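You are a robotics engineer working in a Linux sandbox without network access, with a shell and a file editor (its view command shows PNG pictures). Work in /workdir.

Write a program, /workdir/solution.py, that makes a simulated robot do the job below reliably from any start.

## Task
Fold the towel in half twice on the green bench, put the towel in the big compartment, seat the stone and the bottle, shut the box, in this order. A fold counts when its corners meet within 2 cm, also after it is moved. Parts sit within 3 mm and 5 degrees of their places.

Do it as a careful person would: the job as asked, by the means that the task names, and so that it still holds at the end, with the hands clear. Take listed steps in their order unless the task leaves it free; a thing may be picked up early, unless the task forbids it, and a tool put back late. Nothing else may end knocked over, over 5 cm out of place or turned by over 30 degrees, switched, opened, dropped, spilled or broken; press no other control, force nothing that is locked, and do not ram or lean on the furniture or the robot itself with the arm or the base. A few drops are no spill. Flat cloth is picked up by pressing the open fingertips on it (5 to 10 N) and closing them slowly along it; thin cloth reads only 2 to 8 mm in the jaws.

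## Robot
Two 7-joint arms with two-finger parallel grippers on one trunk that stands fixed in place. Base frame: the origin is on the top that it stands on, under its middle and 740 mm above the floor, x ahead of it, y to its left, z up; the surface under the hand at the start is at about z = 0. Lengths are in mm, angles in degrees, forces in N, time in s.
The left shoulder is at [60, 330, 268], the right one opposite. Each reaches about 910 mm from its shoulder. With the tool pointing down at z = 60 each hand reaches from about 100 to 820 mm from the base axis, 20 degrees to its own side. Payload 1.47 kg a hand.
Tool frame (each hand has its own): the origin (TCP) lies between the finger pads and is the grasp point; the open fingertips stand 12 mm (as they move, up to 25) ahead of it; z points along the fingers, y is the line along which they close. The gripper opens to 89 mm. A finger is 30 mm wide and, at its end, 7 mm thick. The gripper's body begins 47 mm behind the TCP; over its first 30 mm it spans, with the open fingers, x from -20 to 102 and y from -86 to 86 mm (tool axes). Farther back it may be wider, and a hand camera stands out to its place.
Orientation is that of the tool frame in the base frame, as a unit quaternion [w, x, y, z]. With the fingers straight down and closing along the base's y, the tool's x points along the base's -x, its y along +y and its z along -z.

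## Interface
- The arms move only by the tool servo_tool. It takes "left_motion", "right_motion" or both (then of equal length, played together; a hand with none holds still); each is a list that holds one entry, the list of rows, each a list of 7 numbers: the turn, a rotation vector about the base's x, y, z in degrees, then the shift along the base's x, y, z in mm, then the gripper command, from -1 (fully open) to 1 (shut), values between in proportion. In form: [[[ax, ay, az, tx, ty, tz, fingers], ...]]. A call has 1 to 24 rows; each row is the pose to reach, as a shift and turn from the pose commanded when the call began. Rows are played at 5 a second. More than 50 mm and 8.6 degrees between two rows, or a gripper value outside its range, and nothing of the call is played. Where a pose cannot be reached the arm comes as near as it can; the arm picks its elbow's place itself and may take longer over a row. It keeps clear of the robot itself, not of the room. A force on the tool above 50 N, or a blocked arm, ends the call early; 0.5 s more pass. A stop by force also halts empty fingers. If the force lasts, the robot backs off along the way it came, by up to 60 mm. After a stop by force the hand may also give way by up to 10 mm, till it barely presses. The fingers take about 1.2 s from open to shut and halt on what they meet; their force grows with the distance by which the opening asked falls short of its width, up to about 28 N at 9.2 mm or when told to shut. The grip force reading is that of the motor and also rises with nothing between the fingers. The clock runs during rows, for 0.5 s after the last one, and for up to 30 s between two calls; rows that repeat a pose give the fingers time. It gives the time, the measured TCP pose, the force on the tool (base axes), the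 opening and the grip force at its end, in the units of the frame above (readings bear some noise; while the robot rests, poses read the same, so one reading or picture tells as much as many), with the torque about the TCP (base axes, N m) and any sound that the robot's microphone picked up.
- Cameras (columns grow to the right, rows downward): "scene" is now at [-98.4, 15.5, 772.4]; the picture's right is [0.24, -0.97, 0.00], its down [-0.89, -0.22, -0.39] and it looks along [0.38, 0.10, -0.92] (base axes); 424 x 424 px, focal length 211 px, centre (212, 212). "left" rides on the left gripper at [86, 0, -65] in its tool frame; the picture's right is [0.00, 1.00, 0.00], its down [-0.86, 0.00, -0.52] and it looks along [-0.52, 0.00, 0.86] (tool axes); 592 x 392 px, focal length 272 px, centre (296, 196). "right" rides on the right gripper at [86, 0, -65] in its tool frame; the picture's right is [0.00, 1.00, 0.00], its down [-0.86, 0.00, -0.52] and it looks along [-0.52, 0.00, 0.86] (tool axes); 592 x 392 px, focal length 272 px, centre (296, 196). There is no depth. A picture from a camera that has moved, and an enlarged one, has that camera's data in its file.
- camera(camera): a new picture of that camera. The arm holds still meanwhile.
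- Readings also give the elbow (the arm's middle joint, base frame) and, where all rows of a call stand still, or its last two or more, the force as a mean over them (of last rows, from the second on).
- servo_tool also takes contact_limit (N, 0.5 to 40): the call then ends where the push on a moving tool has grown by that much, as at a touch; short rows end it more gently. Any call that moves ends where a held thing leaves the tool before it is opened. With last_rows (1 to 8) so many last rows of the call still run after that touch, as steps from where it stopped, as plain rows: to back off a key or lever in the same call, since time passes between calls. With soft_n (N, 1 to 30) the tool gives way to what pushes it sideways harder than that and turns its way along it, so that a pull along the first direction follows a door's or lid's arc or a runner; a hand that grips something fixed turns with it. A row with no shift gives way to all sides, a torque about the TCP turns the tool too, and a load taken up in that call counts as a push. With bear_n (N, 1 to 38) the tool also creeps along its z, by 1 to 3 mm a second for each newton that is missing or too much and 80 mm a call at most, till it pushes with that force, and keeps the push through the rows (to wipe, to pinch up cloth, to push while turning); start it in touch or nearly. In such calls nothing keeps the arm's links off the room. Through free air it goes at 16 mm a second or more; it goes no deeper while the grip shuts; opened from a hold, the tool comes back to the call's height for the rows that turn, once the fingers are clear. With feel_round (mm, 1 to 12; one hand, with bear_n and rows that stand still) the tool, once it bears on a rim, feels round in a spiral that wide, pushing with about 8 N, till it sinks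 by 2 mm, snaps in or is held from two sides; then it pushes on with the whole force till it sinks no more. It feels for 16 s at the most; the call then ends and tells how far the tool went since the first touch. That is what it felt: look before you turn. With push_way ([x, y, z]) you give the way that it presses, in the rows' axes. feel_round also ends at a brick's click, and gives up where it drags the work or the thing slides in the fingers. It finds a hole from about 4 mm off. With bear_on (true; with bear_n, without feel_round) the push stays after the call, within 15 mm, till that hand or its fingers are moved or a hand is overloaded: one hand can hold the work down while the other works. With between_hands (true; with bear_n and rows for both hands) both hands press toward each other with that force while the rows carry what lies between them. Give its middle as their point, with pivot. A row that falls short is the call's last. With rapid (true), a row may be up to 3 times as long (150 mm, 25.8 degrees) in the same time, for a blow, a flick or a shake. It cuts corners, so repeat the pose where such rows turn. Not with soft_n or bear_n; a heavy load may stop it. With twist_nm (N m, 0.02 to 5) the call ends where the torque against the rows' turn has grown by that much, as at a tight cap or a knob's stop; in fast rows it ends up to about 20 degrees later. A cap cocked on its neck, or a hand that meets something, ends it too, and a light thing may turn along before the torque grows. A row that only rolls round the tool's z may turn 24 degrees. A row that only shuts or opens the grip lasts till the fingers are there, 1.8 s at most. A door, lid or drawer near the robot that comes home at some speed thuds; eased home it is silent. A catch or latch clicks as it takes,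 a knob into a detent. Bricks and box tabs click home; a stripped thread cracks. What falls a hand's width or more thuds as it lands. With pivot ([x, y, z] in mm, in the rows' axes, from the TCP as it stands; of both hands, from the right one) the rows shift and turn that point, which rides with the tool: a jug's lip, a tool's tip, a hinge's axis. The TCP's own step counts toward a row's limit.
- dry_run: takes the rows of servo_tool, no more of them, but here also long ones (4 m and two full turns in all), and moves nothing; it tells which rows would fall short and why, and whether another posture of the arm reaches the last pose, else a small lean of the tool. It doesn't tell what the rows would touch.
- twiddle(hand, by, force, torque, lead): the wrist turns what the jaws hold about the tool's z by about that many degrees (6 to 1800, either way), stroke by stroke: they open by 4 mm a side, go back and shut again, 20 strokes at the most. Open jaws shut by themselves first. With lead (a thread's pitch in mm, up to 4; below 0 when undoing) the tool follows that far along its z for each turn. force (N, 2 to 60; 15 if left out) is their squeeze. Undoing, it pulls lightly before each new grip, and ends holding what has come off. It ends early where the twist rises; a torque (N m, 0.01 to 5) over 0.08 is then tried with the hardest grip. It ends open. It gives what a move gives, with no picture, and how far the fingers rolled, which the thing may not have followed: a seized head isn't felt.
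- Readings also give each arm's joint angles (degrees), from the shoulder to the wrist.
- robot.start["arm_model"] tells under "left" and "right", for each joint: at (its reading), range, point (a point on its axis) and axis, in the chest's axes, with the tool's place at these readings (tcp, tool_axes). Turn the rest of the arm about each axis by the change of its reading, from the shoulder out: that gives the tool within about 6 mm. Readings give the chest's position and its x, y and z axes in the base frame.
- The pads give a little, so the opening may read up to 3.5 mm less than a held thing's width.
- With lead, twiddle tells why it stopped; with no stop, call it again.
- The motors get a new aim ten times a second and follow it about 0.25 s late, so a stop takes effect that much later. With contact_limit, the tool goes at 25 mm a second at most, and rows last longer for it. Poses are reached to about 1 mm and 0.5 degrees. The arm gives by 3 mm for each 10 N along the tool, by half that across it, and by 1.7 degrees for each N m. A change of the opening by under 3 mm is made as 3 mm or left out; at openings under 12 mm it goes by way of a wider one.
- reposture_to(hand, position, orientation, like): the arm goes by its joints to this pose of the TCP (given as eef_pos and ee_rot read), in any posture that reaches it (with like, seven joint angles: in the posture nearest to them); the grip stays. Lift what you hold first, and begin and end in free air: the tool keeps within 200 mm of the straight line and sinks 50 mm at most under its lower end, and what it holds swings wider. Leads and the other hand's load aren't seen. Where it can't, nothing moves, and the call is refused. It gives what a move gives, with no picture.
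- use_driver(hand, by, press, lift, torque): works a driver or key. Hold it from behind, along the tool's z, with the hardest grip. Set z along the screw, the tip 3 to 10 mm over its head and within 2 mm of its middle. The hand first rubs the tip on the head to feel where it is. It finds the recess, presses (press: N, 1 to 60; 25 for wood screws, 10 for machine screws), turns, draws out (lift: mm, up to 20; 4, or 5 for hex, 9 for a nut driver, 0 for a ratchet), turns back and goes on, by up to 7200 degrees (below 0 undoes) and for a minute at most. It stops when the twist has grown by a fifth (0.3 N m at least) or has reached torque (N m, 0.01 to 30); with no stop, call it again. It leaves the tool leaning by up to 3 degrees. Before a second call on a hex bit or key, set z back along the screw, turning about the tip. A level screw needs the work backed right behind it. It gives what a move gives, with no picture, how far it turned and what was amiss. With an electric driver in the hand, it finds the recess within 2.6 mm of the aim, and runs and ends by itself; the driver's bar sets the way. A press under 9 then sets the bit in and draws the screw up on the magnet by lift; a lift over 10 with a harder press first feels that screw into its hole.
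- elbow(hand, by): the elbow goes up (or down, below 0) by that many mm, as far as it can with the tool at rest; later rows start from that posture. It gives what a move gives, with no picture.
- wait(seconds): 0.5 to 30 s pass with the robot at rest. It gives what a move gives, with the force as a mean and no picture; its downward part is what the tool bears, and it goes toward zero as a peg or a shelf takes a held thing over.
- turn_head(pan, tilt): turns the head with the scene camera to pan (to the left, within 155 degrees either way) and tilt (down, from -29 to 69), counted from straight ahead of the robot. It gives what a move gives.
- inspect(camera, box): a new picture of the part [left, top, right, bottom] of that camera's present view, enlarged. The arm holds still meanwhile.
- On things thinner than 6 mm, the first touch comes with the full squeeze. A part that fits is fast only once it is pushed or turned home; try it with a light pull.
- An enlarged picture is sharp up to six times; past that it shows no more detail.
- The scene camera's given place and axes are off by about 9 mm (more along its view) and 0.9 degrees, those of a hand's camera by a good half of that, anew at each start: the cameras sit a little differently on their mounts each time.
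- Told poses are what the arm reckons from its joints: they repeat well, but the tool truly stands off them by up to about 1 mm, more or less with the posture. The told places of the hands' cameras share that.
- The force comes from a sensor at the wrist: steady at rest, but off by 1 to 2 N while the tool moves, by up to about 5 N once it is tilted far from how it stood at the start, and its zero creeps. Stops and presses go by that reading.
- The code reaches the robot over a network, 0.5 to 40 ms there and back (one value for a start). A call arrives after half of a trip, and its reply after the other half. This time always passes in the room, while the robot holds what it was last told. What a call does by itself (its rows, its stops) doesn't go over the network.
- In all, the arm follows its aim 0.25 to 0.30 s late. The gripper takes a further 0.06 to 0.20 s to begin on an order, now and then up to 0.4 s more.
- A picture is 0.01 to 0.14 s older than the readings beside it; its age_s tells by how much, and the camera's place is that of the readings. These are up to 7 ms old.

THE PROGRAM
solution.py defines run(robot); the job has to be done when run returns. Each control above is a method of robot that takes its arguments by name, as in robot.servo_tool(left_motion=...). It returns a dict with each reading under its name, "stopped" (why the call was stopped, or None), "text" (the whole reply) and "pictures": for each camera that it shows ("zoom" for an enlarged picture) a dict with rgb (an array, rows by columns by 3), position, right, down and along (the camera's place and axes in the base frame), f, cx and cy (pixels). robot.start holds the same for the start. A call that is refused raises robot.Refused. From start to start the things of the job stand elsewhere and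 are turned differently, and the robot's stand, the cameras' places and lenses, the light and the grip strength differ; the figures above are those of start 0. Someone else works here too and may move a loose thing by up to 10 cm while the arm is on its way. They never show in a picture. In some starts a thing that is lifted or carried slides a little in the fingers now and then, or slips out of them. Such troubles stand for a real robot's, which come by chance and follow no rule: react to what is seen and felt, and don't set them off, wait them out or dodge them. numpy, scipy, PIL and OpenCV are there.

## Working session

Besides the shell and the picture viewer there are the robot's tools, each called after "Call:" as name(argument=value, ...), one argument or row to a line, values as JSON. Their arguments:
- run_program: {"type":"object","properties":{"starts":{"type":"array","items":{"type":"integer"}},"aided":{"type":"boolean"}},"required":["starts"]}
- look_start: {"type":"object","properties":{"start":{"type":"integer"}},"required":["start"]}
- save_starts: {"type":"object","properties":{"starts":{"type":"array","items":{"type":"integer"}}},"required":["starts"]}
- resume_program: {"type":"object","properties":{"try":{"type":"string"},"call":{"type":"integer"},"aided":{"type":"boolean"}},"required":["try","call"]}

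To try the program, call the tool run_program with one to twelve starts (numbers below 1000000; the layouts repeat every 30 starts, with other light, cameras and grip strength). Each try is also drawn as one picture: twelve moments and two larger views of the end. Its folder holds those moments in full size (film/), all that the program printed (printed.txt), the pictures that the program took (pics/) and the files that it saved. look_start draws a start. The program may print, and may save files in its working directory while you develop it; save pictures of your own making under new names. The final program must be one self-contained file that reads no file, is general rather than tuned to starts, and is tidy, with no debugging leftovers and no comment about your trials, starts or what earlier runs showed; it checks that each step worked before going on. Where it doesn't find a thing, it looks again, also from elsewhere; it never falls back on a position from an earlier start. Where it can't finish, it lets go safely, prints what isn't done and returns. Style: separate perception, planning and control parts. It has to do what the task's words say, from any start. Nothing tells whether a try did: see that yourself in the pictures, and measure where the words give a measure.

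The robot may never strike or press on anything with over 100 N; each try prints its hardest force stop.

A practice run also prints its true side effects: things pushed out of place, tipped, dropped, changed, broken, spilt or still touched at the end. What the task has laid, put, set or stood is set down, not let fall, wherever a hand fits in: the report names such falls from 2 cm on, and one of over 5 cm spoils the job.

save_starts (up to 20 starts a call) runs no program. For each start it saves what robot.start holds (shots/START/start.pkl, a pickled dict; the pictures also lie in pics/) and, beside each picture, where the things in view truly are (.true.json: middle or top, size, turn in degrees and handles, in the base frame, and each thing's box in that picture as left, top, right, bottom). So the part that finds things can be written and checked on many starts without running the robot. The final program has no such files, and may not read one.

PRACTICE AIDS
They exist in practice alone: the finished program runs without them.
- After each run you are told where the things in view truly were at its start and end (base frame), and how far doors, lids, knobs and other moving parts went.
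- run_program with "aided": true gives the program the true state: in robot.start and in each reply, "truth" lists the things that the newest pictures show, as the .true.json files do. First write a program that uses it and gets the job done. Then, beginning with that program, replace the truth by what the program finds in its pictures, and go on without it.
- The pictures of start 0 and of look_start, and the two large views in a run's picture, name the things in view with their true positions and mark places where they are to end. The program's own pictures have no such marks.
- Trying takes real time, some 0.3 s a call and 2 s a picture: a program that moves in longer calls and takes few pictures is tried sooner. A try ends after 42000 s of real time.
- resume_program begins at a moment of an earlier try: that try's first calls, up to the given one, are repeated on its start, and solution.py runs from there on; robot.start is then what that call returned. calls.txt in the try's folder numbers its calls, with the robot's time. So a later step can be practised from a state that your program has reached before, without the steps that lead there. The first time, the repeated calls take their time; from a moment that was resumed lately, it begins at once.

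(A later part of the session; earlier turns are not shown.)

```bash
cd /workdir && cat src/h_control.py src/i_parts.py dev/tail.py dev/rigid.py dev/build.py dev/fake.py dev/truth.py dev/last.sh dev/mont.py dev/t1.py
```

```text
# ======================================================================================
# Control
# ======================================================================================

class Arms:
    """Moves the arms and keeps the last readings and the commanded poses."""

    ROWS_PER_CALL = 21

    def __init__(self, robot):
        self.robot = robot
        self.reply = robot.start
        self.aim = {hand: self.pose(hand) for hand in HANDS}
        self.opening = {hand: min(self.width(hand) + 0.1, FULL_OPENING) for hand in HANDS}

    def pose(self, hand):
        w, x, y, z = self.reply[f"{hand}_ee_rot"]
        return Pose(np.array(self.reply[f"{hand}_eef_pos"], float), Rotation.from_quat([x, y, z, w]).as_matrix())

    def joints(self, hand):
        return np.array(self.reply[f"{hand}_joint angles"], float) * JOINT_SIGNS[hand]

    def width(self, hand):
        return float(self.reply[f"{hand}_grip_width"])

    def force(self, hand):
        return np.array(self.reply[f"{hand}_wrist_force"], float)

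    def _rows(self, hand, poses, openings):
        aim = self.aim[hand]
        return [[[float(value) for value in (*turn_vector(pose.axes @ aim.axes.T), *(pose.point - aim.point),
                                             np.clip(1 - 2 * opening / FULL_OPENING, -1, 1))]
                 for pose, opening in zip(poses, openings)]]

    def play(self, paths, openings=None, **options):
        """Plays a list of poses for each given hand. Returns whether a touch that was asked for ended it."""
        count = max(len(path) for path in paths.values())
        paths = {hand: list(path) + [path[-1]] * (count - len(path)) for hand, path in paths.items()}
        grips = {hand: np.broadcast_to((openings or self.opening)[hand], count) for hand in paths}
        for first in range(0, count, self.ROWS_PER_CALL):
            part = slice(first, first + self.ROWS_PER_CALL)
            motions = {f"{hand}_motion": self._rows(hand, paths[hand][part], grips[hand][part]) for hand in paths}
            try:
                self.reply = self.robot.servo_tool(**motions, **options)
            except self.robot.Refused as refusal:
                raise Trouble(f"a move was refused: {refusal}")
            stopped = self.reply["stopped"] or ""
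            fell_short = "out of reach" in self.reply["text"]
            for hand in paths:
                self.opening[hand] = float(grips[hand][part][-1])
                goal, pose = paths[hand][part][-1], self.pose(hand)
                lost = stopped or fell_short or "bear_n" in options or "soft_n" in options
                self.aim[hand] = pose if lost else goal
            if "as much as was asked" in stopped:
                return True
            if stopped or fell_short:
                raise Trouble(stopped or "out of reach")
        return False

    def move(self, goals, step=45.0, settle=0, **options):
        """Takes the given hands on straight ways to their goals, all arriving together."""
        count = max(len(straight(self.aim[hand], goal, step)) for hand, goal in goals.items())
        return self.play({hand: straight(self.aim[hand], goal, count=count) + [goal] * settle
                          for hand, goal in goals.items()}, **options)

    def shift(self, hand, shift, **options):
        return self.move({hand: self.aim[hand].shifted(shift)}, **options)

    def settle(self, hand, goal):
        """Moves to `goal` and takes up what the arm falls short of it."""
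        self.move({hand: goal}, settle=1)
        pose = self.pose(hand)
        self.move({hand: Pose(2 * goal.point - pose.point, goal.axes @ pose.axes.T @ goal.axes)}, settle=1)

    def grip(self, openings, rows=1):
        ramps = {hand: np.linspace(self.opening[hand], opening, rows + 1)[1:] for hand, opening in openings.items()}
        self.play({hand: [self.aim[hand]] * rows for hand in openings}, ramps)

    def reposture(self, hand, joints):
        pose = arm_chain(hand, joints)[2]
        x, y, z, w = Rotation.from_matrix(pose.axes).as_quat()
        try:
            self.reply = self.robot.reposture_to(hand=hand, position=pose.point.tolist(), orientation=[w, x, y, z],
                                                 like=(joints * JOINT_SIGNS[hand]).tolist())
        except self.robot.Refused as refusal:
            raise Trouble(f"a posture was refused: {refusal}")
        arrived = norm(self.pose(hand).point - pose.point) < 4.0
        self.aim[hand] = pose if arrived else self.pose(hand)
        if self.reply["stopped"] or not arrived:
            raise Trouble(self.reply["stopped"] or "the arm did not reach its posture")

    def wait(self, seconds):
        self.reply = self.robot.wait(seconds=seconds)


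class Eyes:
    """Takes the pictures and learns how the cameras sit on their mounts."""

    def __init__(self, arms):
        self.arms = arms
        self.mounts = {name: [] for name in (*HANDS, "scene")}
        self.last = {}

    def _view(self, name, picture):
        mount = np.median(self.mounts[name], axis=0) if self.mounts[name] else np.zeros(6)
        return View(picture, mount, self.last[name].bench_tint if name in self.last else None)

    def look(self, name):
        view = self._view(name, self.arms.robot.camera(camera=name)["pictures"][name])
        if name in HANDS and self.arms.width(name) > FULL_OPENING - 1 and len(self.mounts[name]) < 7:
            mount = hand_camera_mount(view, self.arms.pose(name), self.arms.width(name))
            if mount is not None:
                self.mounts[name].append(mount)
                view = view.mounted(np.median(self.mounts[name], axis=0))
        self.last[name] = view
        return view

    def enlarge(self, centre, radius):
        """The scene camera's picture of the bench round `centre`."""
        whole = self.last["scene"]
        pixels = whole.project(drum(radius, 0, 40) + at_height(centre, 0.0))
        size = np.array(whole.rgb.shape[1::-1])
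        side = min(np.ptp(pixels, axis=0).max(), size.min())
        first = ((pixels.min(0) + pixels.max(0) - side) / 2).clip(0, size - side)
        box = [int(value) for value in (*first, *(first + side))]
        return self._view("scene", self.arms.robot.inspect(camera="scene", box=box)["pictures"]["zoom"])


class Workplace:
    """Keeps what is known about the bench and takes the hands safely about it."""

    def __init__(self, robot):
        self.arms = Arms(robot)
        self.eyes = Eyes(self.arms)
        self.bench = self.wall = self.towel = None
        self.things = {}

    @property
    def room(self):
        prisms = {name: thing.prism for name, thing in self.things.items()}
        if self.towel is not None:
            prisms["towel"] = self.towel.prism
        if not {"box", "lid"} <= set(prisms):
            prisms["unseen"] = replace(self.bench, height=65.0)
        point, normal = self.wall
        return Room(self.bench, [(point + normal * (20.0 if self.eyes.mounts["scene"] else 50.0), normal)], prisms)

    def go(self, hand, joints, load=None):
        arms = self.arms
        room = self.room.without(load.name) if load else self.room
        points = arms.pose(hand).inward(load.skin) if load else None
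        if np.abs(joints - arms.joints(hand)).max() < 1.0:
            return
        route = find_route(hand, arms.joints(hand), joints, lambda postures: posture_gap(
            hand, postures, room, arms.joints(other(hand)), arms.opening[hand], points))
        if route is None:
            raise Trouble(f"no clear way for the {hand} arm")
        for posture in route:
            arms.reposture(hand, posture)

    def travel(self, hand, pose, load=None):
        joints = upright_posture(hand, pose)
        if joint_slack(joints) < 0:
            raise Trouble(f"the {hand} arm cannot take that pose")
        self.go(hand, joints, load)

    def rise(self, *hands):
        low = {hand: self.arms.aim[hand].at(125.0) for hand in hands if self.arms.aim[hand].point[2] < 115.0}
        if low:
            self.arms.move(low)

    def rest(self, *hands):
        """Takes the hands out of the way, first the one that is nearer to its own side."""
        self.rise(*hands)
        for hand in sorted(hands, key=lambda hand: norm(self.arms.aim[hand].point - SHOULDER[hand])):
            self.go(hand, resting_posture(hand))

    def look_at(self, target, distance=340.0, elsewhere=False):
        """A hand camera's picture of a point."""
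        arms = self.arms
        for hand in sorted(HANDS, key=lambda hand: norm(target - SHOULDER[hand])):
            joints = looking_posture(hand, target, distance, self.room, arms.joints(hand), resting_posture(other(hand)),
                                     arms.pose(hand) if elsewhere else None)
            if joints is not None:
                self.rest(other(hand))
                self.rise(hand)
                self.go(hand, joints)
                if arms.opening[hand] < FULL_OPENING - 0.5:
                    arms.grip({hand: FULL_OPENING})
                return self.eyes.look(hand)
        return self.eyes.enlarge(target, 200.0)

    def _note(self, views, names):
        """Notes where the views show the named things."""
        found = [find_thing(view, name, self.bench) for view in views for name in names]
        for thing, _ in sorted(found, key=lambda match: -match[1]):
            if thing and thing.name not in self.things and all(
                    known.prism.distance(thing.centre) > 0 for known in self.things.values()):
                self.things[thing.name] = turn_insert_ahead(views, thing) if thing.name == "box" else thing

    def search(self, names, looks):
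        """Looks for things anew: with the head, then with the hands wherever the bare bench has not been seen."""
        for name in names:
            self.things.pop(name, None)
        self.rest(*HANDS)
        views = overview = [self.eyes.enlarge(self.bench.outward((along, 0.0)), 330.0) for along in (-290.0, 0.0, 290.0)]
        unseen = replace(self.bench, size=np.subtract(self.bench.size, 60)).lattice(20)
        for looks_left in range(looks, -1, -1):
            self._note(views, [name for name in names if name not in self.things])
            for view in views:
                points = at_height(unseen, 0.0)
                unseen = unseen[(view.sample(view.material("bench"), view.project(points)) < 0.5) | (view.pixel_size(points) > 2.4)]
            hidden = unseen[self.room.without("unseen", "towel").clearance(unseen) > 12]
            if set(names) <= set(self.things) or not len(hidden) or not looks_left:
                break
            near = norm(hidden[:, None] - hidden) < 130
            spot = hidden[near[near.sum(1).argmax()]].mean(0)
            views = [self.look_at(at_height(spot, 0.0))]
            unseen = unseen[norm(unseen - spot) > 110]
        return overview

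    def measure(self, name):
        """Looks at a thing from near by; searches for it if it is not where it was."""
        for attempt in range(4):
            if name not in self.things or attempt == 2:
                self.search([name], 10)
            if name not in self.things:
                break
            view = self.look_at(at_height(self.things[name].centre, 20.0), 340.0 if name in ("box", "lid") else 240.0, attempt % 2)
            if self.recognise(view, name):
                return self.things[name]
        raise Trouble(f"the {name} was not found")

    def recognise(self, view, name):
        """Brings a thing's pose up to date from a view. Returns whether the view shows it."""
        known = self.things[name]
        thing, support = fit_thing([view], name, (*known.centre, known.yaw), standing if known.upright else lying)
        if support < 0.5 or not looks_right(view, thing):
            thing, _ = find_thing(view, name, disc(known.centre, 220.0))
        if thing:
            self.things[name] = turn_insert_ahead([view], thing) if name == "box" else thing
        return thing is not None

    def survey(self):
        self.arms.reply = self.arms.robot.turn_head(pan=0.0, tilt=62.0)
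        self.bench, self.wall = find_bench(self.eyes.look("scene"))
        self.rest(*HANDS)
        self.arms.reply = self.arms.robot.turn_head(pan=float(self.bench.centre[1] / 15), tilt=62.0)
        self.bench, self.wall = find_bench(self.eyes.look("scene"))
        overview = self.search(list(HULLS), 5)
        self.eyes.mounts["scene"] = [scene_camera_mount(overview, [self.measure("lid"), self.measure("box")])]
        self.eyes.last["scene"] = self.eyes.last["scene"].mounted(self.eyes.mounts["scene"][0])
        self.bench, self.wall = find_bench(self.eyes.last["scene"])


class Packer:
    """Handles the stone, the bottle and the lid."""

    def __init__(self, place):
        self.place, self.arms, self.eyes = place, place.arms, place.eyes
        self.hand = self.name = self.hold = self.first_slide = None

    @property
    def held(self):
        return Thing(self.name, self.arms.pose(self.hand).then(self.hold))

    def _check_grip(self):
        if not -5.0 < self.arms.width(self.hand) - GRIP_WIDTH[self.name] < 3.0:
            raise Trouble(f"the {self.name} is not in the fingers")

    def _take(self, name, plan):
        """Takes a thing as `plan(thing)` says, after a look from right above it, and lifts it."""
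        place, arms = self.place, self.arms
        place.measure(name)
        for _ in range(4):
            before = place.things[name]
            carry = plan(before)
            if carry is None:
                raise Trouble(f"no hand gets at the {name}")
            hand = carry.hand
            place.rest(other(hand))
            place.travel(hand, before.pose.then(carry.grip).shifted(HOVER[name] * UP))
            if arms.opening[hand] < FULL_OPENING - 0.5:
                arms.grip({hand: FULL_OPENING})
            if not place.recognise(self.eyes.look(hand), name):
                place.measure(name)
            elif norm(place.things[name].centre - before.centre) < 8 and abs(wrap(place.things[name].yaw - before.yaw)) < 8:
                break
        else:
            raise Trouble(f"the {name} does not stay put")
        thing = place.things[name]
        grasp = thing.pose.then(carry.grip)
        arms.opening[hand] = APPROACH_OPENING
        arms.settle(hand, grasp.shifted(36.0 * UP))
        if arms.shift(hand, -36.0 * UP, step=6.0, contact_limit=6.0):
            raise Trouble(f"the fingers met something beside the {name}")
        self.hand, self.name = hand, name
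        arms.grip({hand: 0.0})
        self.hold = arms.pose(hand).inverse().then(thing.pose)
        self.hold.point[1] = 0.0
        self.hold.axes = carry.grip.axes.T
        self._check_grip()
        self.first_slide, _ = fit_held(self.eyes.look(hand), arms.pose(hand), self.held)
        arms.shift(hand, HOVER[name] * UP, step=25.0)
        self._check_grip()
        return carry

    def _look_at_hold(self):
        """Takes into account how the thing has slid in the fingers. Returns the picture."""
        self._check_grip()
        view = self.eyes.look(self.hand)
        slide, support = fit_held(view, self.arms.pose(self.hand), self.held)
        return view

    def _lower(self, goal, drop):
        """Brings the thing down to `goal` from `drop` above it. Returns how far above it the thing has stopped."""
        arms, hand = self.arms, self.hand
        arms.settle(hand, goal.then(self.hold.inverse()).shifted(drop * UP))
        arms.shift(hand, -(drop + 6.0) * UP, step=3.0, contact_limit=4.0)
        return self.held.pose.point[2] - goal.point[2]

    def _let_go(self):
        arms, hand = self.arms, self.hand
        self.place.things[self.name] = self.held
        arms.grip({hand: GRIP_WIDTH[self.name] + 8.0})
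        self.name = None
        arms.shift(hand, 85.0 * UP, step=30.0)

    def put_aside(self, name, plan):
        carry = self._take(name, plan)
        self.place.travel(carry.hand, carry.goal.then(carry.grip).shifted(HOVER[name] * UP), self.held)
        self._look_at_hold()
        self._lower(carry.goal, 12.0)
        self._let_go()

    def seat(self, name):
        place, arms = self.place, self.arms

        def to_seat(thing):
            return plan_carry(thing, seat_poses(name, place.things["box"]), place.room, level=True)

        place.measure("box")
        if not to_seat(place.measure(name)):
            self.put_aside(name, lambda thing: plan_relay(thing, place.things["box"], place.room))
        carry = self._take(name, to_seat)
        hand = carry.hand
        place.travel(hand, carry.goal.then(carry.grip).shifted(HOVER[name] * UP), self.held)
        view = self._look_at_hold()
        box = place.things["box"]
        seen, support = fit_thing([view], "box", (*box.centre, box.yaw))
        note("box again", seen.centre - box.centre, seen.yaw - box.yaw, support)
        high = self._lower(carry.goal, 24.0)
        note("high", high, arms.force(hand))
        if high > 2.0:
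            arms.play({hand: [arms.aim[hand]] * 3}, bear_n=10.0, feel_round=4.0)
            note("felt", self.held.pose.point - carry.goal.point, arms.reply["text"][-300:])
        self.eyes.look(hand)
        self._let_go()
        self.eyes.look(hand)
import sys, time, pickle, traceback, functools
np.set_printoptions(precision=1, suppress=True, linewidth=220)
_S = dict(t0=time.time(), truth={}, n=0, place=None, calls=0)
def note(*a):
    p = _S['place']
    with open('log.txt', 'a') as f: print(f"[{_S['calls']} {p.arms.reply['time'] if p else 0:.0f}s]", *[round(float(x), 2) if isinstance(x, (float, np.floating)) else x for x in a], file=f)
class Spy:
    def __init__(s, r): s.r = r; s.start = r.start; s.Refused = r.Refused
    def __getattr__(s, k):
        def call(**kw):
            _S['calls'] += 1
            out = getattr(s.r, k)(**kw)
            for t in out.get('truth') or []: _S['truth'][t['name']] = t
            if out['stopped'] and 'as much as' not in out['stopped']: note('STOP', k, out['stopped'])
            for l in out['text'].split('\n'):
                if 'sound' in l or 'thud' in l or 'heard' in l: note('SOUND', l)
            if k in ('camera', 'inspect'):
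                p = _S['place']; pic = list(out['pictures'].values())[0]; m = p.eyes.mounts[kw['camera']]
                pickle.dump(dict(pic=pic, cam=kw['camera'], mount=np.median(m, 0) if m else np.zeros(6), truth=out.get('truth'), tool={h: (p.arms.pose(h).point, p.arms.pose(h).axes, p.arms.width(h)) for h in HANDS}), open(f"v{_S['calls']:03d}.pkl", 'wb'))
            return out
        return call
def brief(x):
    if isinstance(x, Thing): return f"{x.name}@{x.pose.point} {x.yaw:.1f}{'' if x.upright else ' lying'}"
    if isinstance(x, Carry): return f"carry {x.hand} to {x.goal.point} worth {x.worth:.0f}"
    if isinstance(x, (tuple, list)): return '(' + ','.join(brief(y) for y in x) + ')'
    if isinstance(x, (float, np.floating)): return f'{x:.2f}'
    if isinstance(x, (str, int, bool, np.bool_, np.ndarray)) or x is None: return str(x)
    return '.'
def trace(owner, name):
    f = owner[name] if isinstance(owner, dict) else getattr(owner, name)
    @functools.wraps(f)
    def g(*a, **k):
        t = time.process_time(); out = f(*a, **k); note(name, *[x for x in a if isinstance(x, str)], '->', brief(out), f'cpu {time.process_time()-t:.1f}'); return out
    owner.__setitem__(name, g) if isinstance(owner, dict) else setattr(owner, name, g)
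for n in ('fit_held','plan_relay'): trace(globals(), n)
trace(Workplace, 'measure'); trace(Packer, '_take')
def run(robot):
    place = _S['place'] = Workplace(Spy(robot))
    try:
        place.survey(); note('bench', place.bench, place.wall, place.eyes.mounts['scene'], brief(list(place.things.values())))
        packer = Packer(place)
        for name in ('stone', 'bottle', 'lid'): packer.seat(name)
        place.look_at(at_height(place.things['box'].centre, 60.))
    except Exception: note(traceback.format_exc()); print(traceback.format_exc()[-200:])
import glob,sys
src=''.join(open(f).read() for f in sorted(glob.glob('/workdir/src/[a-z]_*.py')))
open('/workdir/dev/lib.py','w').write(src)
if len(sys.argv)>1:
    extra='' if sys.argv[1]=='final' else ''.join('\n\n'+open(f).read() for f in sys.argv[1:])
    open('/workdir/solution.py','w').write(src+extra)
from truth import *
def room_of(s):
    th=things_of(s); b=rect_of(th['green bench']); u=left_of(direction(b.yaw)); u=u*np.sign(u[0])
    things={n:Thing(n,standing(th[k]['centre'],th[k]['yaw'])) for n,k in NAMES.items() if k in th}
    return Room(b,[(b.centre+u*325,-u)] if b.centre[0]>235 else [(b.centre-u*325,u)],{n:t.prism for n,t in things.items()}),things
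from lib import *
import json
def things_of(s):
    th={}
    for c in ['scene','left','right']:
        for t in json.load(open(f'/workdir/shots/{s}/pics/000_{c}.true.json'))['things']: th[t['name']]=t
    return th
def rect_of(t):
    if 'top' in t: return Rect(np.array(t['top'][:2]),t['yaw'],tuple(t['size']))
    return Rect(np.array(t['centre'][:2]),t['yaw'],tuple(t['size'][:2]),t['size'][2])
def which(robot):
    b=[t for t in robot.start['truth'] if t['name']=='green bench'][0]
    return min(range(20),key=lambda s:norm(np.subtract(things_of(s)['green bench']['top'],b['top'])))
NAMES={'box':'cleaning kit box','lid':'kit box lid','stone':'oilstone','bottle':'dropper bottle'}
def draw(v,things,k=1):
    im=cv2.resize(v.rgb.astype(np.uint8),None,fx=k,fy=k,interpolation=cv2.INTER_CUBIC)
    for t in things:
        for hull in [HULLS[t.name]]+([KNOB] if t.name=='lid' else []):
            for a,b in (v.project(t.pose.outward(silhouette(v,t.pose,hull)))+.5)*k-.5: cv2.line(im,tuple((a*16).astype(int)),tuple((b*16).astype(int)),(255,255,0),1,cv2.LINE_AA,4)
    return im
#!/bin/bash
# montage of the last run's pictures: last.sh COUNT [COLS] [WxH]
cd /workdir; r=$(ls -d runs/*_start* | tail -1); echo $r
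python3 dev/mont.py ${2:-3} ${3:-592x392} $(ls $r/pics/*.png | tail -$1)
import sys,cv2,numpy as np,glob,os
def mont(files,out,cols=3,w=592,h=392):
    ims=[]
    for f in files:
        im=cv2.imread(f); s=min(w/im.shape[1],h/im.shape[0]); im=cv2.resize(im,None,fx=s,fy=s,interpolation=cv2.INTER_AREA if s<1 else cv2.INTER_CUBIC)
        c=np.zeros((h,w,3),np.uint8); c[:min(h,im.shape[0]),:min(w,im.shape[1])]=im[:h,:w]
        lab=os.path.basename(f)[:-4]
        d=[x for x in f.split('/') if '_start' in x]
        if d and len({os.path.dirname(x) for x in files})>1: lab=d[0].replace('start','s')+' '+lab
        cv2.putText(c,lab,(3,14),0,0.45,(0,0,0),3); cv2.putText(c,lab,(3,14),0,0.45,(0,255,255),1); ims.append(c)
    while len(ims)%cols: ims.append(np.zeros_like(ims[0]))
    cv2.imwrite(out,np.vstack([np.hstack(ims[i:i+cols]) for i in range(0,len(ims),cols)]))
if __name__=='__main__':
    cols=int(sys.argv[1]); w,h=map(int,sys.argv[2].split('x'))
    mont(sys.argv[3:],'/workdir/dev/m.png',cols,w,h)
from fake import *
import time
for s in range(20):
    room,things=room_of(s); out=[]; t0=time.time()
    for n in ('stone','bottle','lid'):
        if n not in things: continue
        c=plan_carry(things[n],seat_poses(n,things['box']),room,level=True)
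        if c: out.append(f'{n} {c.hand[0]} {c.worth:.0f}')
        else:
            c=plan_relay(things[n],things['box'],room); out.append(f'{n} relay '+(f'{c.hand[0]} {c.worth:.0f} {c.goal.point[:2].round()}' if c else 'NONE'))
    print(s,out,round(time.time()-t0,1))
```

Call:
run_program(
  starts=[0,2,4,5],
  aided=true,
)

```text
start 0: the program ran to its end; ended at 184 s after 122 calls; force stops 0; side effects: none; picture: runs/034_start0/film.png
truly, at the start (base frame, mm): towel middle [200.0, 112.0, 16.0], its own corners [[180.0, 106.0, 1.0], [164.0, 37.0, 12.0], [151.0, 84.0, 24.0], [236.0, 231.0, 1.0]], 26% lying open; green bench top [274.0, 112.0, 0.0], turned -90.0 degrees; big compartment top [255.0, -162.0, 6.0], turned -37.0 degrees; cleaning kit box middle [273.0, -138.0, 31.0], turned -37.0 degrees; oilstone middle [38.0, 120.0, 13.0], turned 157.0 degrees; dropper bottle middle [71.0, 542.0, 23.0], turned 163.0 degrees; kit box lid middle [284.0, 424.0, 20.0], turned -29.0 degrees
truly, at the end (base frame, mm): towel middle [203.0, 113.0, 16.0], its own corners [[180.0, 106.0, 1.0], [167.0, 41.0, 4.0], [158.0, 99.0, 24.0], [237.0, 231.0, 1.0]], 26% lying open; green bench top [274.0, 112.0, 0.0], turned -90.0 degrees; cleaning kit box middle [273.0, -137.0, 31.0], turned -38.0 degrees; oilstone middle [356.0, -90.0, 21.0], turned -38.0 degrees; kit box lid middle [274.0, -136.0, 76.0], turned 142.0 degrees

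start 2: the program ran to its end; ended at 126 s after 70 calls; force stops 0; side effects: towel bottle is still touched; picture: runs/034_start2/film.png
truly, at the start (base frame, mm): towel middle [263.0, -210.0, 16.0], its own corners [[285.0, -199.0, 1.0], [306.0, -176.0, 23.0], [284.0, -136.0, 14.0], [218.0, -295.0, 1.0]], 28% lying open; green bench top [126.0, -187.0, 0.0], turned 89.0 degrees; big compartment top [328.0, 191.0, 6.0], turned 164.0 degrees; cleaning kit box middle [320.0, 162.0, 31.0], turned 164.0 degrees; oilstone middle [425.0, -170.0, 13.0], turned -143.0 degrees; dropper bottle middle [346.0, -352.0, 23.0], turned -98.0 degrees; kit box lid middle [41.0, -532.0, 20.0], turned 89.0 degrees
truly, at the end (base frame, mm): towel middle [263.0, -210.0, 16.0], its own corners [[285.0, -199.0, 1.0], [306.0, -176.0, 23.0], [284.0, -136.0, 14.0], [218.0, -295.0, 1.0]], 28% lying open; green bench top [126.0, -187.0, 0.0], turned 89.0 degrees; big compartment top [329.0, 191.0, 6.0], turned 165.0 degrees; cleaning kit box middle [321.0, 161.0, 31.0], turned 165.0 degrees; oilstone middle [262.0, 86.0, 21.0], turned -15.0 degrees; dropper bottle middle [342.0, 61.0, 38.0], turned 51.0 degrees; kit box lid middle [41.0, -532.0, 20.0], turned 89.0 degrees
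 in play
    raise Trouble(stopped or "out of reach")
<run_path>.Trouble: stopped in row 3 (right hand): it sank and bears again, or is held from two sides; the commanded pose is now the measured one

start 4: the program ran to its end; ended at 65 s after 39 calls; force stops 0; side effects: towel stone is still touched; picture: runs/034_start4/film.png
truly, at the start (base frame, mm): towel middle [258.0, -100.0, 17.0], its own corners [[274.0, -101.0, 1.0], [311.0, -44.0, 6.0], [302.0, -35.0, 6.0], [199.0, -192.0, 1.0]], 26% lying open; green bench top [172.0, -148.0, 0.0], turned 93.0 degrees; big compartment top [274.0, 177.0, 6.0], turned -132.0 degrees; cleaning kit box middle [297.0, 156.0, 31.0], turned -132.0 degrees; oilstone middle [435.0, -209.0, 13.0], turned 27.0 degrees; dropper bottle middle [230.0, -328.0, 23.0], turned -27.0 degrees; kit box lid middle [255.0, -597.0, 20.0], turned 80.0 degrees
truly, at the end (base frame, mm): towel middle [258.0, -100.0, 17.0], its own corners [[274.0, -101.0, 1.0], [311.0, -44.0, 6.0], [302.0, -35.0, 6.0], [199.0, -192.0, 1.0]], 26% lying open; green bench top [172.0, -148.0, 0.0], turned 93.0 degrees; big compartment top [274.0, 178.0, 6.0], turned -132.0 degrees; cleaning kit box middle [297.0, 157.0, 31.0], turned -132.0 degrees; oilstone middle [337.0, 71.0, 21.0], turned -132.0 degrees; dropper bottle middle [230.0, -328.0, 23.0], turned -27.0 degrees; kit box lid middle [255.0, -597.0, 20.0], turned 80.0 degrees
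, in play
    raise Trouble(stopped or "out of reach")
<run_path>.Trouble: stopped in row 3 (left hand): it sank and bears again, or is held from two sides; the commanded pose is now the measured one

start 5: the program ran to its end; ended at 173 s after 96 calls; force stops 0; side effects: towel bottle is still touched; picture: runs/034_start5/film.png
truly, at the start (base frame, mm): towel middle [252.0, 42.0, 18.0], its own corners [[270.0, 50.0, 1.0], [282.0, 113.0, 26.0], [289.0, 98.0, 42.0], [212.0, -70.0, 1.0]], 26% lying open; green bench top [150.0, 38.0, 0.0], turned 96.0 degrees; big compartment top [295.0, 355.0, 6.0], turned -2.0 degrees; cleaning kit box middle [296.0, 386.0, 31.0], turned -2.0 degrees; oilstone middle [411.0, -6.0, 13.0], turned 30.0 degrees; dropper bottle middle [412.0, -352.0, 23.0], turned 126.0 degrees; kit box lid middle [335.0, -181.0, 20.0], turned 96.0 degrees
truly, at the end (base frame, mm): towel middle [252.0, 37.0, 14.0], its own corners [[271.0, 49.0, 1.0], [282.0, 114.0, 25.0], [285.0, 80.0, 38.0], [201.0, -67.0, 1.0]], 26% lying open; green bench top [150.0, 38.0, 0.0], turned 96.0 degrees; big compartment top [295.0, 352.0, 6.0], turned -2.0 degrees; cleaning kit box middle [296.0, 383.0, 31.0], turned -2.0 degrees; oilstone middle [336.0, 470.0, 21.0], turned -2.0 degrees; dropper bottle middle [255.0, 475.0, 35.0], turned 101.0 degrees; kit box lid middle [335.0, -181.0, 20.0], turned 96.0 degrees
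, in play
    raise Trouble(stopped or "out of reach")
<run_path>.Trouble: stopped in row 3 (left hand): it sank and bears again, or is held from two sides; the commanded pose is now the measured one
```

```bash
cd /workdir && for s in 0 2 4 5; do echo == $s; grep -v "^  \|^Trace" runs/034_start$s/log.txt | cut -c1-330; done
```

```text
== 0
[14 17s] measure lid -> lid@[284. 425.   0.] 150.9 cpu 0.2
[17 24s] measure box -> box@[ 273.8 -137.4    0. ] -36.8 cpu 0.2
[17 24s] bench Rect(centre=array([281.3, 108. ]), yaw=90.05702225491405, size=(1211.8502197265625, 709.4166259765625), height=0.0, rim=0.0) (array([636. , 108.3]), array([-1., -0.])) [array([-12.7,  26.2,  -1.1,   2.2,   0.4,  -0.9])] (stone@[ 32.9 114.9   0. ] 155.8,box@[ 273.8 -137.4    0. ] -36.8,lid@[284. 425.   0.] 150.9,bo
[19 25s] measure box -> box@[ 273.7 -136.8    0. ] -36.7 cpu 0.1
[23 33s] measure stone -> stone@[ 37.1 120.4   0. ] 156.4 cpu 0.3
[25 35s] measure stone -> stone@[ 37.3 120.2   0. ] 156.5 cpu 0.1
[35 52s] fit_held -> ([-1.6  1.5 -0.5],0.83) cpu 0.0
[36 54s] _take stone -> carry right to [356.6 -88.6   6. ] worth 15 cpu 0.4
[38 59s] fit_held -> ([-1.5  1.1  0.1],0.55) cpu 0.0
[38 59s] box again [-1.3 -0.1] -0.02 0.33
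[41 63s] high 2.1 [ 0.2 -0.4  0.9]
[42 80s] felt [-0.5 -1.4 -2.1] .9]
right_elbow: [117.0, -283.9, 555.8]
right joints allow a turn about the tool's z of: [280.0, -70.0]
the right tool went since the first touch: [-0.6, -1.1, -4.1]
chest position: [-0.0, -0.0, 268.0]
chest axes: [[1.0, 0.0, 0.0001], [0.0, 1.0, 0.0], [-0.0001, 0.0, 1.0]]
head pan, tilt: [7.1, 61.9]
[49 87s] measure box -> box@[ 273.1 -136.     0. ] -38.1 cpu 0.1
[52 94s] measure bottle -> bottle@[ 70.7 541.8   0. ] -3.7 cpu 0.2
[53 94s] measure bottle -> bottle@[ 70.6 541.9   0. ] -3.7 cpu 0.1
[53 94s] plan_relay -> carry left to [163.1  55.9   0. ] worth 5 cpu 0.3
[60 102s] fit_held -> ([-17.3  15.1  23.6],0.54) cpu 0.0
[61 104s] _take bottle -> carry left to [163.1  55.9   0. ] worth 5 cpu 0.6
[64 110s] fit_held -> ([-17.1  15.4  23.9],0.56) cpu 0.0
[72 119s] measure bottle -> bottle@[162.5  55.    0. ] -4.2 cpu 0.1
[79 126s] fit_held -> ([-4.2  2.1  8.2],0.47) cpu 0.0
[80 128s] _take bottle -> carry left to [289.3 -34.4   6. ] worth 55 cpu 0.6
[82 130s] fit_held -> ([-4.2  2.4  9.2],0.57) cpu 0.0
[82 130s] box again [ 0.1 -1. ] 0.17 0.61
[85 134s] high 0.61 [ 0.8 -0.7  0.5]
[93 145s] measure box -> box@[ 273.8 -135.8    0. ] -37.9 cpu 0.2
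[97 153s] measure lid -> lid@[284.  423.5   0. ] 151.1 cpu 0.2
[100 155s] measure lid -> lid@[283.9 423.6   0. ] 151.1 cpu 0.2
[108 164s] fit_held -> ([-1.   0.5  0.2],0.27) cpu 0.0
[109 166s] _take lid -> carry left to [ 273.8 -135.8   58. ] worth 29 cpu 0.5
[111 169s] fit_held -> ([ 5.1  1.6 -2.2],0.11) cpu 0.0
[111 169s] box again [ 0.2 -0.2] 0.0 0.02
[114 174s] high -1.7 [-0.4  0.1 -2. ]
== 2
[18 30s] measure lid -> lid@[  42.9 -531.3    0. ] 88.9 cpu 0.2
[21 36s] measure box -> box@[319.5 161.2   0. ] 164.5 cpu 0.2
[21 36s] bench Rect(centre=array([ 125.4, -189.7]), yaw=89.2945327758789, size=(1189.0250244140625, 696.080322265625), height=0.0, rim=0.0) (array([-222.6, -185.5]), array([ 1., -0.])) [array([-3.7, 13.5, -9.2,  1.2,  0.2,  0.3])] (stone@[ 418.2 -168.1    0. ] 36.4,bottle@[ 343.1 -348.8    0. ] 20.0,lid@[  42.9 -531.3    0. ] 88
[22 36s] measure box -> box@[319.1 161.1   0. ] 164.5 cpu 0.1
[25 42s] measure stone -> stone@[ 425.7 -169.5    0. ] 36.5 cpu 0.2
[27 43s] measure stone -> stone@[ 425.6 -169.6    0. ] 36.6 cpu 0.1
[36 56s] fit_held -> ([-0.9  1.4 -1. ],0.80) cpu 0.0
[37 58s] _take stone -> carry left to [259.4  86.2   6. ] worth 55 cpu 0.4
[39 61s] fit_held -> ([-0.3  2.3 -2.1],0.56) cpu 0.0
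[39 61s] box again [ 2.8 -0.7] -0.15 0.33
[42 65s] high 12.8 [-0.1  1.1  0. ]
[43 83s] felt [-1.6  2.4 -1.5] 0.1]
right_elbow: [-1.0, -244.1, 545.9]
left joints allow a turn about the tool's z of: [220.0, -140.0]
the left tool went since the first touch: [-2.4, 3.0, -3.2]
chest position: [-0.0, -0.2, 267.9]
chest axes: [[1.0, 0.0, 0.0001], [0.0, 1.0, 0.0], [-0.0001, 0.0, 1.0]]
head pan, tilt: [-12.2, 62.0]
[50 90s] measure box -> box@[317.7 162.4   0. ] 165.7 cpu 0.1
[54 97s] measure bottle -> bottle@[ 346.8 -351.9    0. ] 18.0 cpu 0.2
[56 98s] measure bottle -> bottle@[ 346.8 -351.9    0. ] 18.1 cpu 0.1
[63 110s] fit_held -> ([-14.5   8.3  -7.4],0.27) cpu 0.0
[64 112s] _take bottle -> carry right to [344.   62.9   6. ] worth 55 cpu 0.5
[66 115s] fit_held -> ([-12.5   7.7  -7.4],0.48) cpu 0.0
[66 115s] box again [-0.7  1.7] -0.12 0.59
[69 118s] high 14.1 [0.5 0.  0.5]
[70 118s] STOP servo_tool stopped in row 3 (right hand): it sank and bears again, or is held from two sides; the commanded pose is now the measured one
[70 126s] Traceback (most recent call last):
<run_path>.Trouble: stopped in row 3 (right hand): it sank and bears again, or is held from two sides; the commanded pose is now the measured one

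== 4
[14 18s] measure lid -> lid@[ 254.7 -597.8    0. ] 80.2 cpu 0.1
[17 24s] measure box -> box@[301.  152.7   0. ] -132.9 cpu 0.2
[17 24s] bench Rect(centre=array([ 175.1, -141.7]), yaw=93.20821905136108, size=(1190.09375, 702.6768798828125), height=0.0, rim=0.0) (array([-175.6, -161.4]), array([1. , 0.1])) [array([13.9, -3.9,  9.4, -0.1, -0.9,  0.4])] (stone@[ 437.2 -211.3    0. ] 27.1,box@[301.  152.7   0. ] -132.9,lid@[ 254.7 -597.8    0. ] 80.2,bottle@
[18 24s] measure box -> box@[301.1 152.6   0. ] -132.9 cpu 0.1
[21 30s] measure stone -> stone@[ 435.5 -207.7    0. ] 27.0 cpu 0.2
[23 31s] measure stone -> stone@[ 435.2 -207.9    0. ] 27.0 cpu 0.1
[32 46s] fit_held -> ([-1.3  1.8 -1. ],0.73) cpu 0.0
[33 48s] _take stone -> carry left to [340.  65.   6.] worth 55 cpu 0.4
[35 52s] fit_held -> ([-1.5  2.4 -1.2],0.79) cpu 0.0
[35 52s] box again [-3.6  4.6] 0.59 0.32
[38 56s] high 14.0 [-0.9  0.5  2.4]
[39 56s] STOP servo_tool stopped in row 3 (left hand): it sank and bears again, or is held from two sides; the commanded pose is now the measured one
[39 65s] Traceback (most recent call last):
<run_path>.Trouble: stopped in row 3 (left hand): it sank and bears again, or is held from two sides; the commanded pose is now the measured one

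== 5
[22 40s] measure lid -> lid@[ 334.5 -180.4    0. ] 96.6 cpu 0.3
[26 48s] measure box -> box@[296.1 385.3   0. ] -1.6 cpu 0.2
[26 48s] bench Rect(centre=array([148.5,  38.4]), yaw=96.39017486572266, size=(1184.8607177734375, 695.6900634765625), height=0.0, rim=0.0) (array([-197.2,   -0.3]), array([1. , 0.1])) [array([  3.4,  23.5, -20. ,   0.1,  -0.5,  -0.8])] (bottle@[ 428.6 -351.9    0. ] -14.0,stone@[434.  -10.7   0. ] 28.2,lid@[ 334.5 -180.4    0. 
[28 49s] measure box -> box@[295.9 385.4   0. ] -1.6 cpu 0.1
[31 55s] measure stone -> stone@[411.3  -5.    0. ] 30.7 cpu 0.3
[33 56s] measure stone -> stone@[411.6  -5.4   0. ] 30.5 cpu 0.1
[41 68s] fit_held -> ([-1.3  0.8 -0. ],0.94) cpu 0.0
[42 69s] _take stone -> carry left to [335.9 472.5   6. ] worth 55 cpu 0.4
[44 75s] fit_held -> ([-1.5  1.5 -1.1],0.86) cpu 0.0
[44 75s] box again [0.4 0.2] -0.03 0.33
[47 79s] high 2.1 [0.5 0.3 0.7]
[48 97s] felt [ 0.9 -3.3 -1.8] 0]
right_elbow: [0.0, -244.0, 546.0]
left joints allow a turn about the tool's z of: [360.0, -30.0]
the left tool went since the first touch: [0.7, -4.2, -3.7]
chest position: [-0.1, 0.1, 267.9]
chest axes: [[1.0, 0.0, 0.0001], [0.0, 1.0, 0.0001], [-0.0001, -0.0001, 1.0]]
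head pan, tilt: [2.5, 62.0]
[55 103s] measure box -> box@[296.4 382.9   0. ] -1.5 cpu 0.1
[58 109s] measure bottle -> bottle@[ 412.9 -351.6    0. ] 0.7 cpu 0.5
[60 111s] measure bottle -> bottle@[ 412.6 -351.8    0. ] 0.5 cpu 0.1
[60 111s] plan_relay -> carry right to [260.  -19.3   0. ] worth 55 cpu 0.3
[62 116s] plan_relay -> carry right to [260.  -19.3   0. ] worth 55 cpu 0.4
[69 123s] fit_held -> ([-1.8  1.3  0.6],0.53) cpu 0.0
[70 125s] _take bottle -> carry right to [260.  -19.3   0. ] worth 55 cpu 1.2
[72 131s] fit_held -> ([-3.1  2.4  3.1],0.58) cpu 0.0
[80 141s] measure bottle -> bottle@[261.6 -20.    0. ] 10.0 cpu 0.1
[89 156s] fit_held -> ([-1.1  1.5  6.6],0.44) cpu 0.0
[90 158s] _take bottle -> carry left to [248.8 474.2   6. ] worth 51 cpu 0.7
[92 163s] fit_held -> ([-0.1  0.7  4.2],0.55) cpu 0.0
[92 163s] box again [ 0.1 -0.2] -0.01 0.61
[95 167s] high 12.39 [-0.1  0.5  0. ]
[96 167s] STOP servo_tool stopped in row 3 (left hand): it sank and bears again, or is held from two sides; the commanded pose is now the measured one
[96 173s] Traceback (most recent call last):
<run_path>.Trouble: stopped in row 3 (left hand): it sank and bears again, or is held from two sides; the commanded pose is now the measured one
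```

View /workdir/runs/034_start0/film.png

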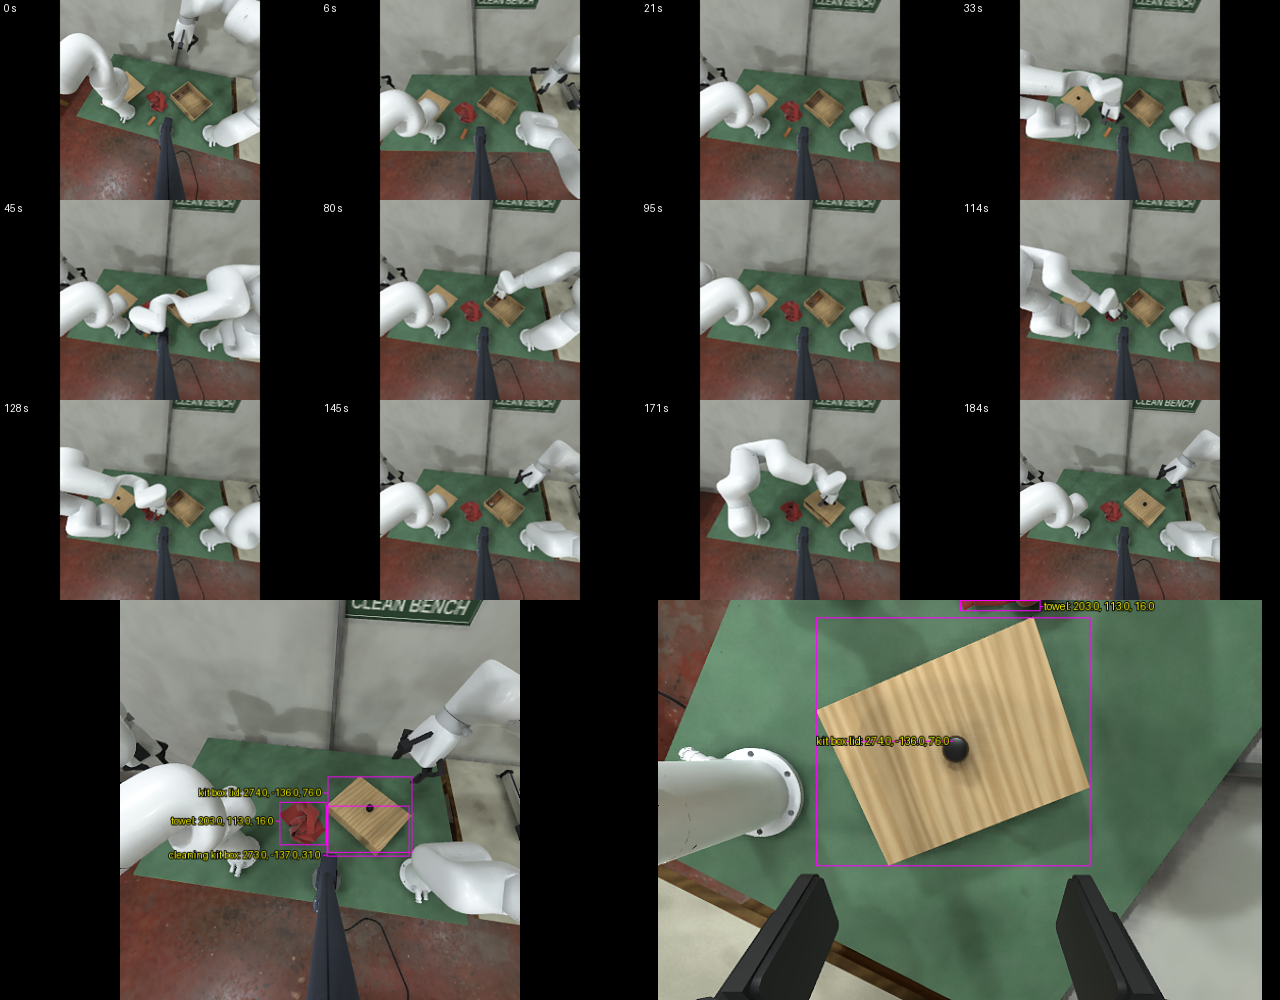

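```bash
cd /workdir/dev && cat > views.py <<'EOF'
from truth import *
import pickle,glob,sys,os
np.set_printoptions(precision=2,suppress=True,linewidth=200)
def load(f):
    d=pickle.load(open(f,'rb')); v=View(d['pic'],d['mount']); v.d=d
    v.truth={t['name']:t for t in d['truth'] or []}
    v.tool={h:Pose(np.array(p),np.array(a)) for h,(p,a,w) in d['tool'].items()}; v.width={h:w for h,(p,a,w) in d['tool'].items()}
    v.cam=d['cam']; v.file=f
    return v
def run_views(r):
    return [load(f) for f in sorted(glob.glob(f'/workdir/runs/{r}/v*.pkl'))]
def true_thing(v,n):
    t=v.truth.get(NAMES[n])
    return t and Thing(n,standing(t['centre'],t['yaw'],t['centre'][2]-t['size'][2]/2))
def save(ims,cols=3,out='/workdir/dev/m.png'):
    h=max(i.shape[0] for i in ims); w=max(i.shape[1] for i in ims)
    ims=[np.pad(i,((0,h-i.shape[0]),(0,w-i.shape[1]),(0,0))) for i in ims]
    while len(ims)%cols: ims.append(np.zeros_like(ims[0]))
    cv2.imwrite(out,np.vstack([np.hstack(ims[i:i+cols]) for i in range(0,len(ims),cols)])[...,::-1])
EOF
cat > t3.py <<'EOF'
from views import *
for r in sys.argv[1:]:
  for v in run_views(r):
    if v.cam=='scene' or v.width[v.cam]<88: continue
    m=hand_camera_mount(v,v.tool[v.cam],v.width[v.cam])
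    out=[]
    for n in NAMES:
        t=true_thing(v,n)
        if t and t.pose.point[2]<3 and v.holds(v.project(t.pose.outward(HULLS[n]))).all():
            f,s=fit_thing([v.mounted(m) if m is not None else v],n,(*t.centre,t.yaw)); out.append(f'{n} {f.centre-t.centre} {wrap(f.yaw-t.yaw):.1f} s{s:.2f}')
    print(r,os.path.basename(v.file),v.cam,m,*out)
EOF
python3 t3.py 034_start4 034_start2; python3 -c "
from views import *
v=run_views('034_start0')[-1]; print(v.truth)"
```

```text
034_start4 v012.pkl right [ 3.25  3.9  -6.7   0.14 -0.11 -0.14] lid [-0.55 -0.83] 0.2 s1.00 bottle [-1.09 -1.03] -20.6 s0.44
034_start4 v014.pkl right [ 3.43  3.84 -6.27  0.06 -0.15 -0.07] lid [-0.05 -0.62] 0.1 s1.00 bottle [-0.96  0.02] -28.6 s0.64
034_start4 v017.pkl left None box [ 3.99 -3.35] -0.9 s0.50
034_start4 v018.pkl left None box [ 4.05 -3.45] -0.9 s0.50
034_start4 v021.pkl right [ 3.38  4.01 -6.26 -0.1  -0.12 -0.07] stone [0.39 0.6 ] 0.4 s0.79 bottle [-0.43 -0.22] 12.7 s0.89
034_start4 v023.pkl right [ 3.33  4.   -6.3  -0.09 -0.06 -0.12] stone [0.37 0.68] -0.0 s1.00 bottle [-0.22 -0.07] -10.5 s0.87
034_start4 v027.pkl left [ 1.53 -1.15  6.    0.3   0.56 -0.42] stone [0.24 0.51] -0.0 s1.00
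034_start2 v012.pkl right [ 3.41 -1.37  5.71  0.23  0.21  0.23] bottle [1.04 0.72] 15.1 s0.74
034_start2 v015.pkl left [ 1.94 -0.25 -5.26 -0.    0.24  0.61]
034_start2 v018.pkl right [ 3.79 -1.33  5.65  0.16  0.08  0.18] bottle [1.75 1.13] -24.4 s0.84
034_start2 v021.pkl left [ 1.78 -0.13 -5.58 -0.03  0.37  0.49] box [-0.73 -0.69] 0.5 s1.00
034_start2 v022.pkl left [ 1.91 -0.27 -6.11  0.02  0.37  0.4 ] box [-0.85 -1.22] 0.6 s1.00
034_start2 v025.pkl right [ 3.12 -1.27  5.44  0.07  0.2   0.23] stone [0.3  0.35] -0.5 s1.00 bottle [0.5  0.03] 11.3 s0.84
034_start2 v027.pkl right [ 3.16 -1.25  5.83  0.14  0.15  0.22] stone [0.32 0.36] -0.5 s1.00 bottle [0.85 0.1 ] 14.2 s0.72
034_start2 v031.pkl left [ 1.67 -0.33 -5.19  0.05  0.19  0.61] stone [ 0.02 -0.06] -0.5 s0.98
034_start2 v050.pkl left [ 1.28  0.28 -5.84 -0.03  0.31  0.48] box [ 1.14 -1.1 ] -0.3 s1.00
034_start2 v054.pkl right [ 3.   -0.92  5.24  0.2   0.15  0.11] bottle [0.51 0.06] -0.2 s1.00
034_start2 v056.pkl right [ 3.19 -1.19  5.44  0.18  0.17  0.19] bottle [0.83 0.06] 0.3 s1.00
034_start2 v058.pkl right [ 2.91 -1.41  5.21  0.23  0.29  0.11] bottle [ 0.35 -0.29] -5.2 s0.90
{'towel': {'name': 'towel', 'centre': [203.0, 113.0, 16.0], 'corners': [[307.0, 121.0, 8.0], [237.0, 231.0, 1.0], [125.0, 138.0, 23.0], [193.0, 24.0, 2.0]], 'top_z': 56.0, 'own_corners': [[180.0, 106.0, 1.0], [167.0, 41.0, 4.0], [158.0, 99.0, 24.0], [237.0, 231.0, 1.0]], 'lies_open': 0.26}, 'green bench': {'name': 'green bench', 'top': [274.0, 112.0, 0.0], 'size': [1190.0, 690.0], 'yaw': -90.0}, 'big compartment': {'name': 'big compartment', 'top': [254.0, -161.0, 6.0], 'size': [188.0, 188.0], 'yaw': -38.0}, 'cleaning kit box': {'name': 'cleaning kit box', 'centre': [273.0, -137.0, 31.0], 'size': [202.0, 264.0, 62.0], 'yaw': -38.0, 'tilt': 0, 'foot_top_z':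 [0.0, 62.0]}, 'oilstone': {'name': 'oilstone', 'centre': [356.0, -90.0, 21.0], 'size': [75.0, 25.0, 25.0], 'yaw': -38.0, 'tilt': 0, 'foot_top_z': [8.0, 33.0]}, 'kit box lid': {'name': 'kit box lid', 'centre': [274.0, -136.0, 76.0], 'size': [202.0, 264.0, 39.0], 'yaw': 142.0, 'tilt': 0, 'foot_top_z': [56.0, 95.0]}}
```

```bash
cd /workdir/dev && cat > t4.py <<'EOF'
from views import *
ims=[]
for f in ['034_start4/v017','034_start2/v022','034_start4/v035','034_start2/v066','034_start0/v111','034_start0/v082']:
    v=load(f'/workdir/runs/{f}.pkl'); ims.append(draw(v,[t for t in (true_thing(v,n) for n in NAMES) if t]))
save(ims,3)
EOF
python3 t4.py
```

```text
(no output)
```

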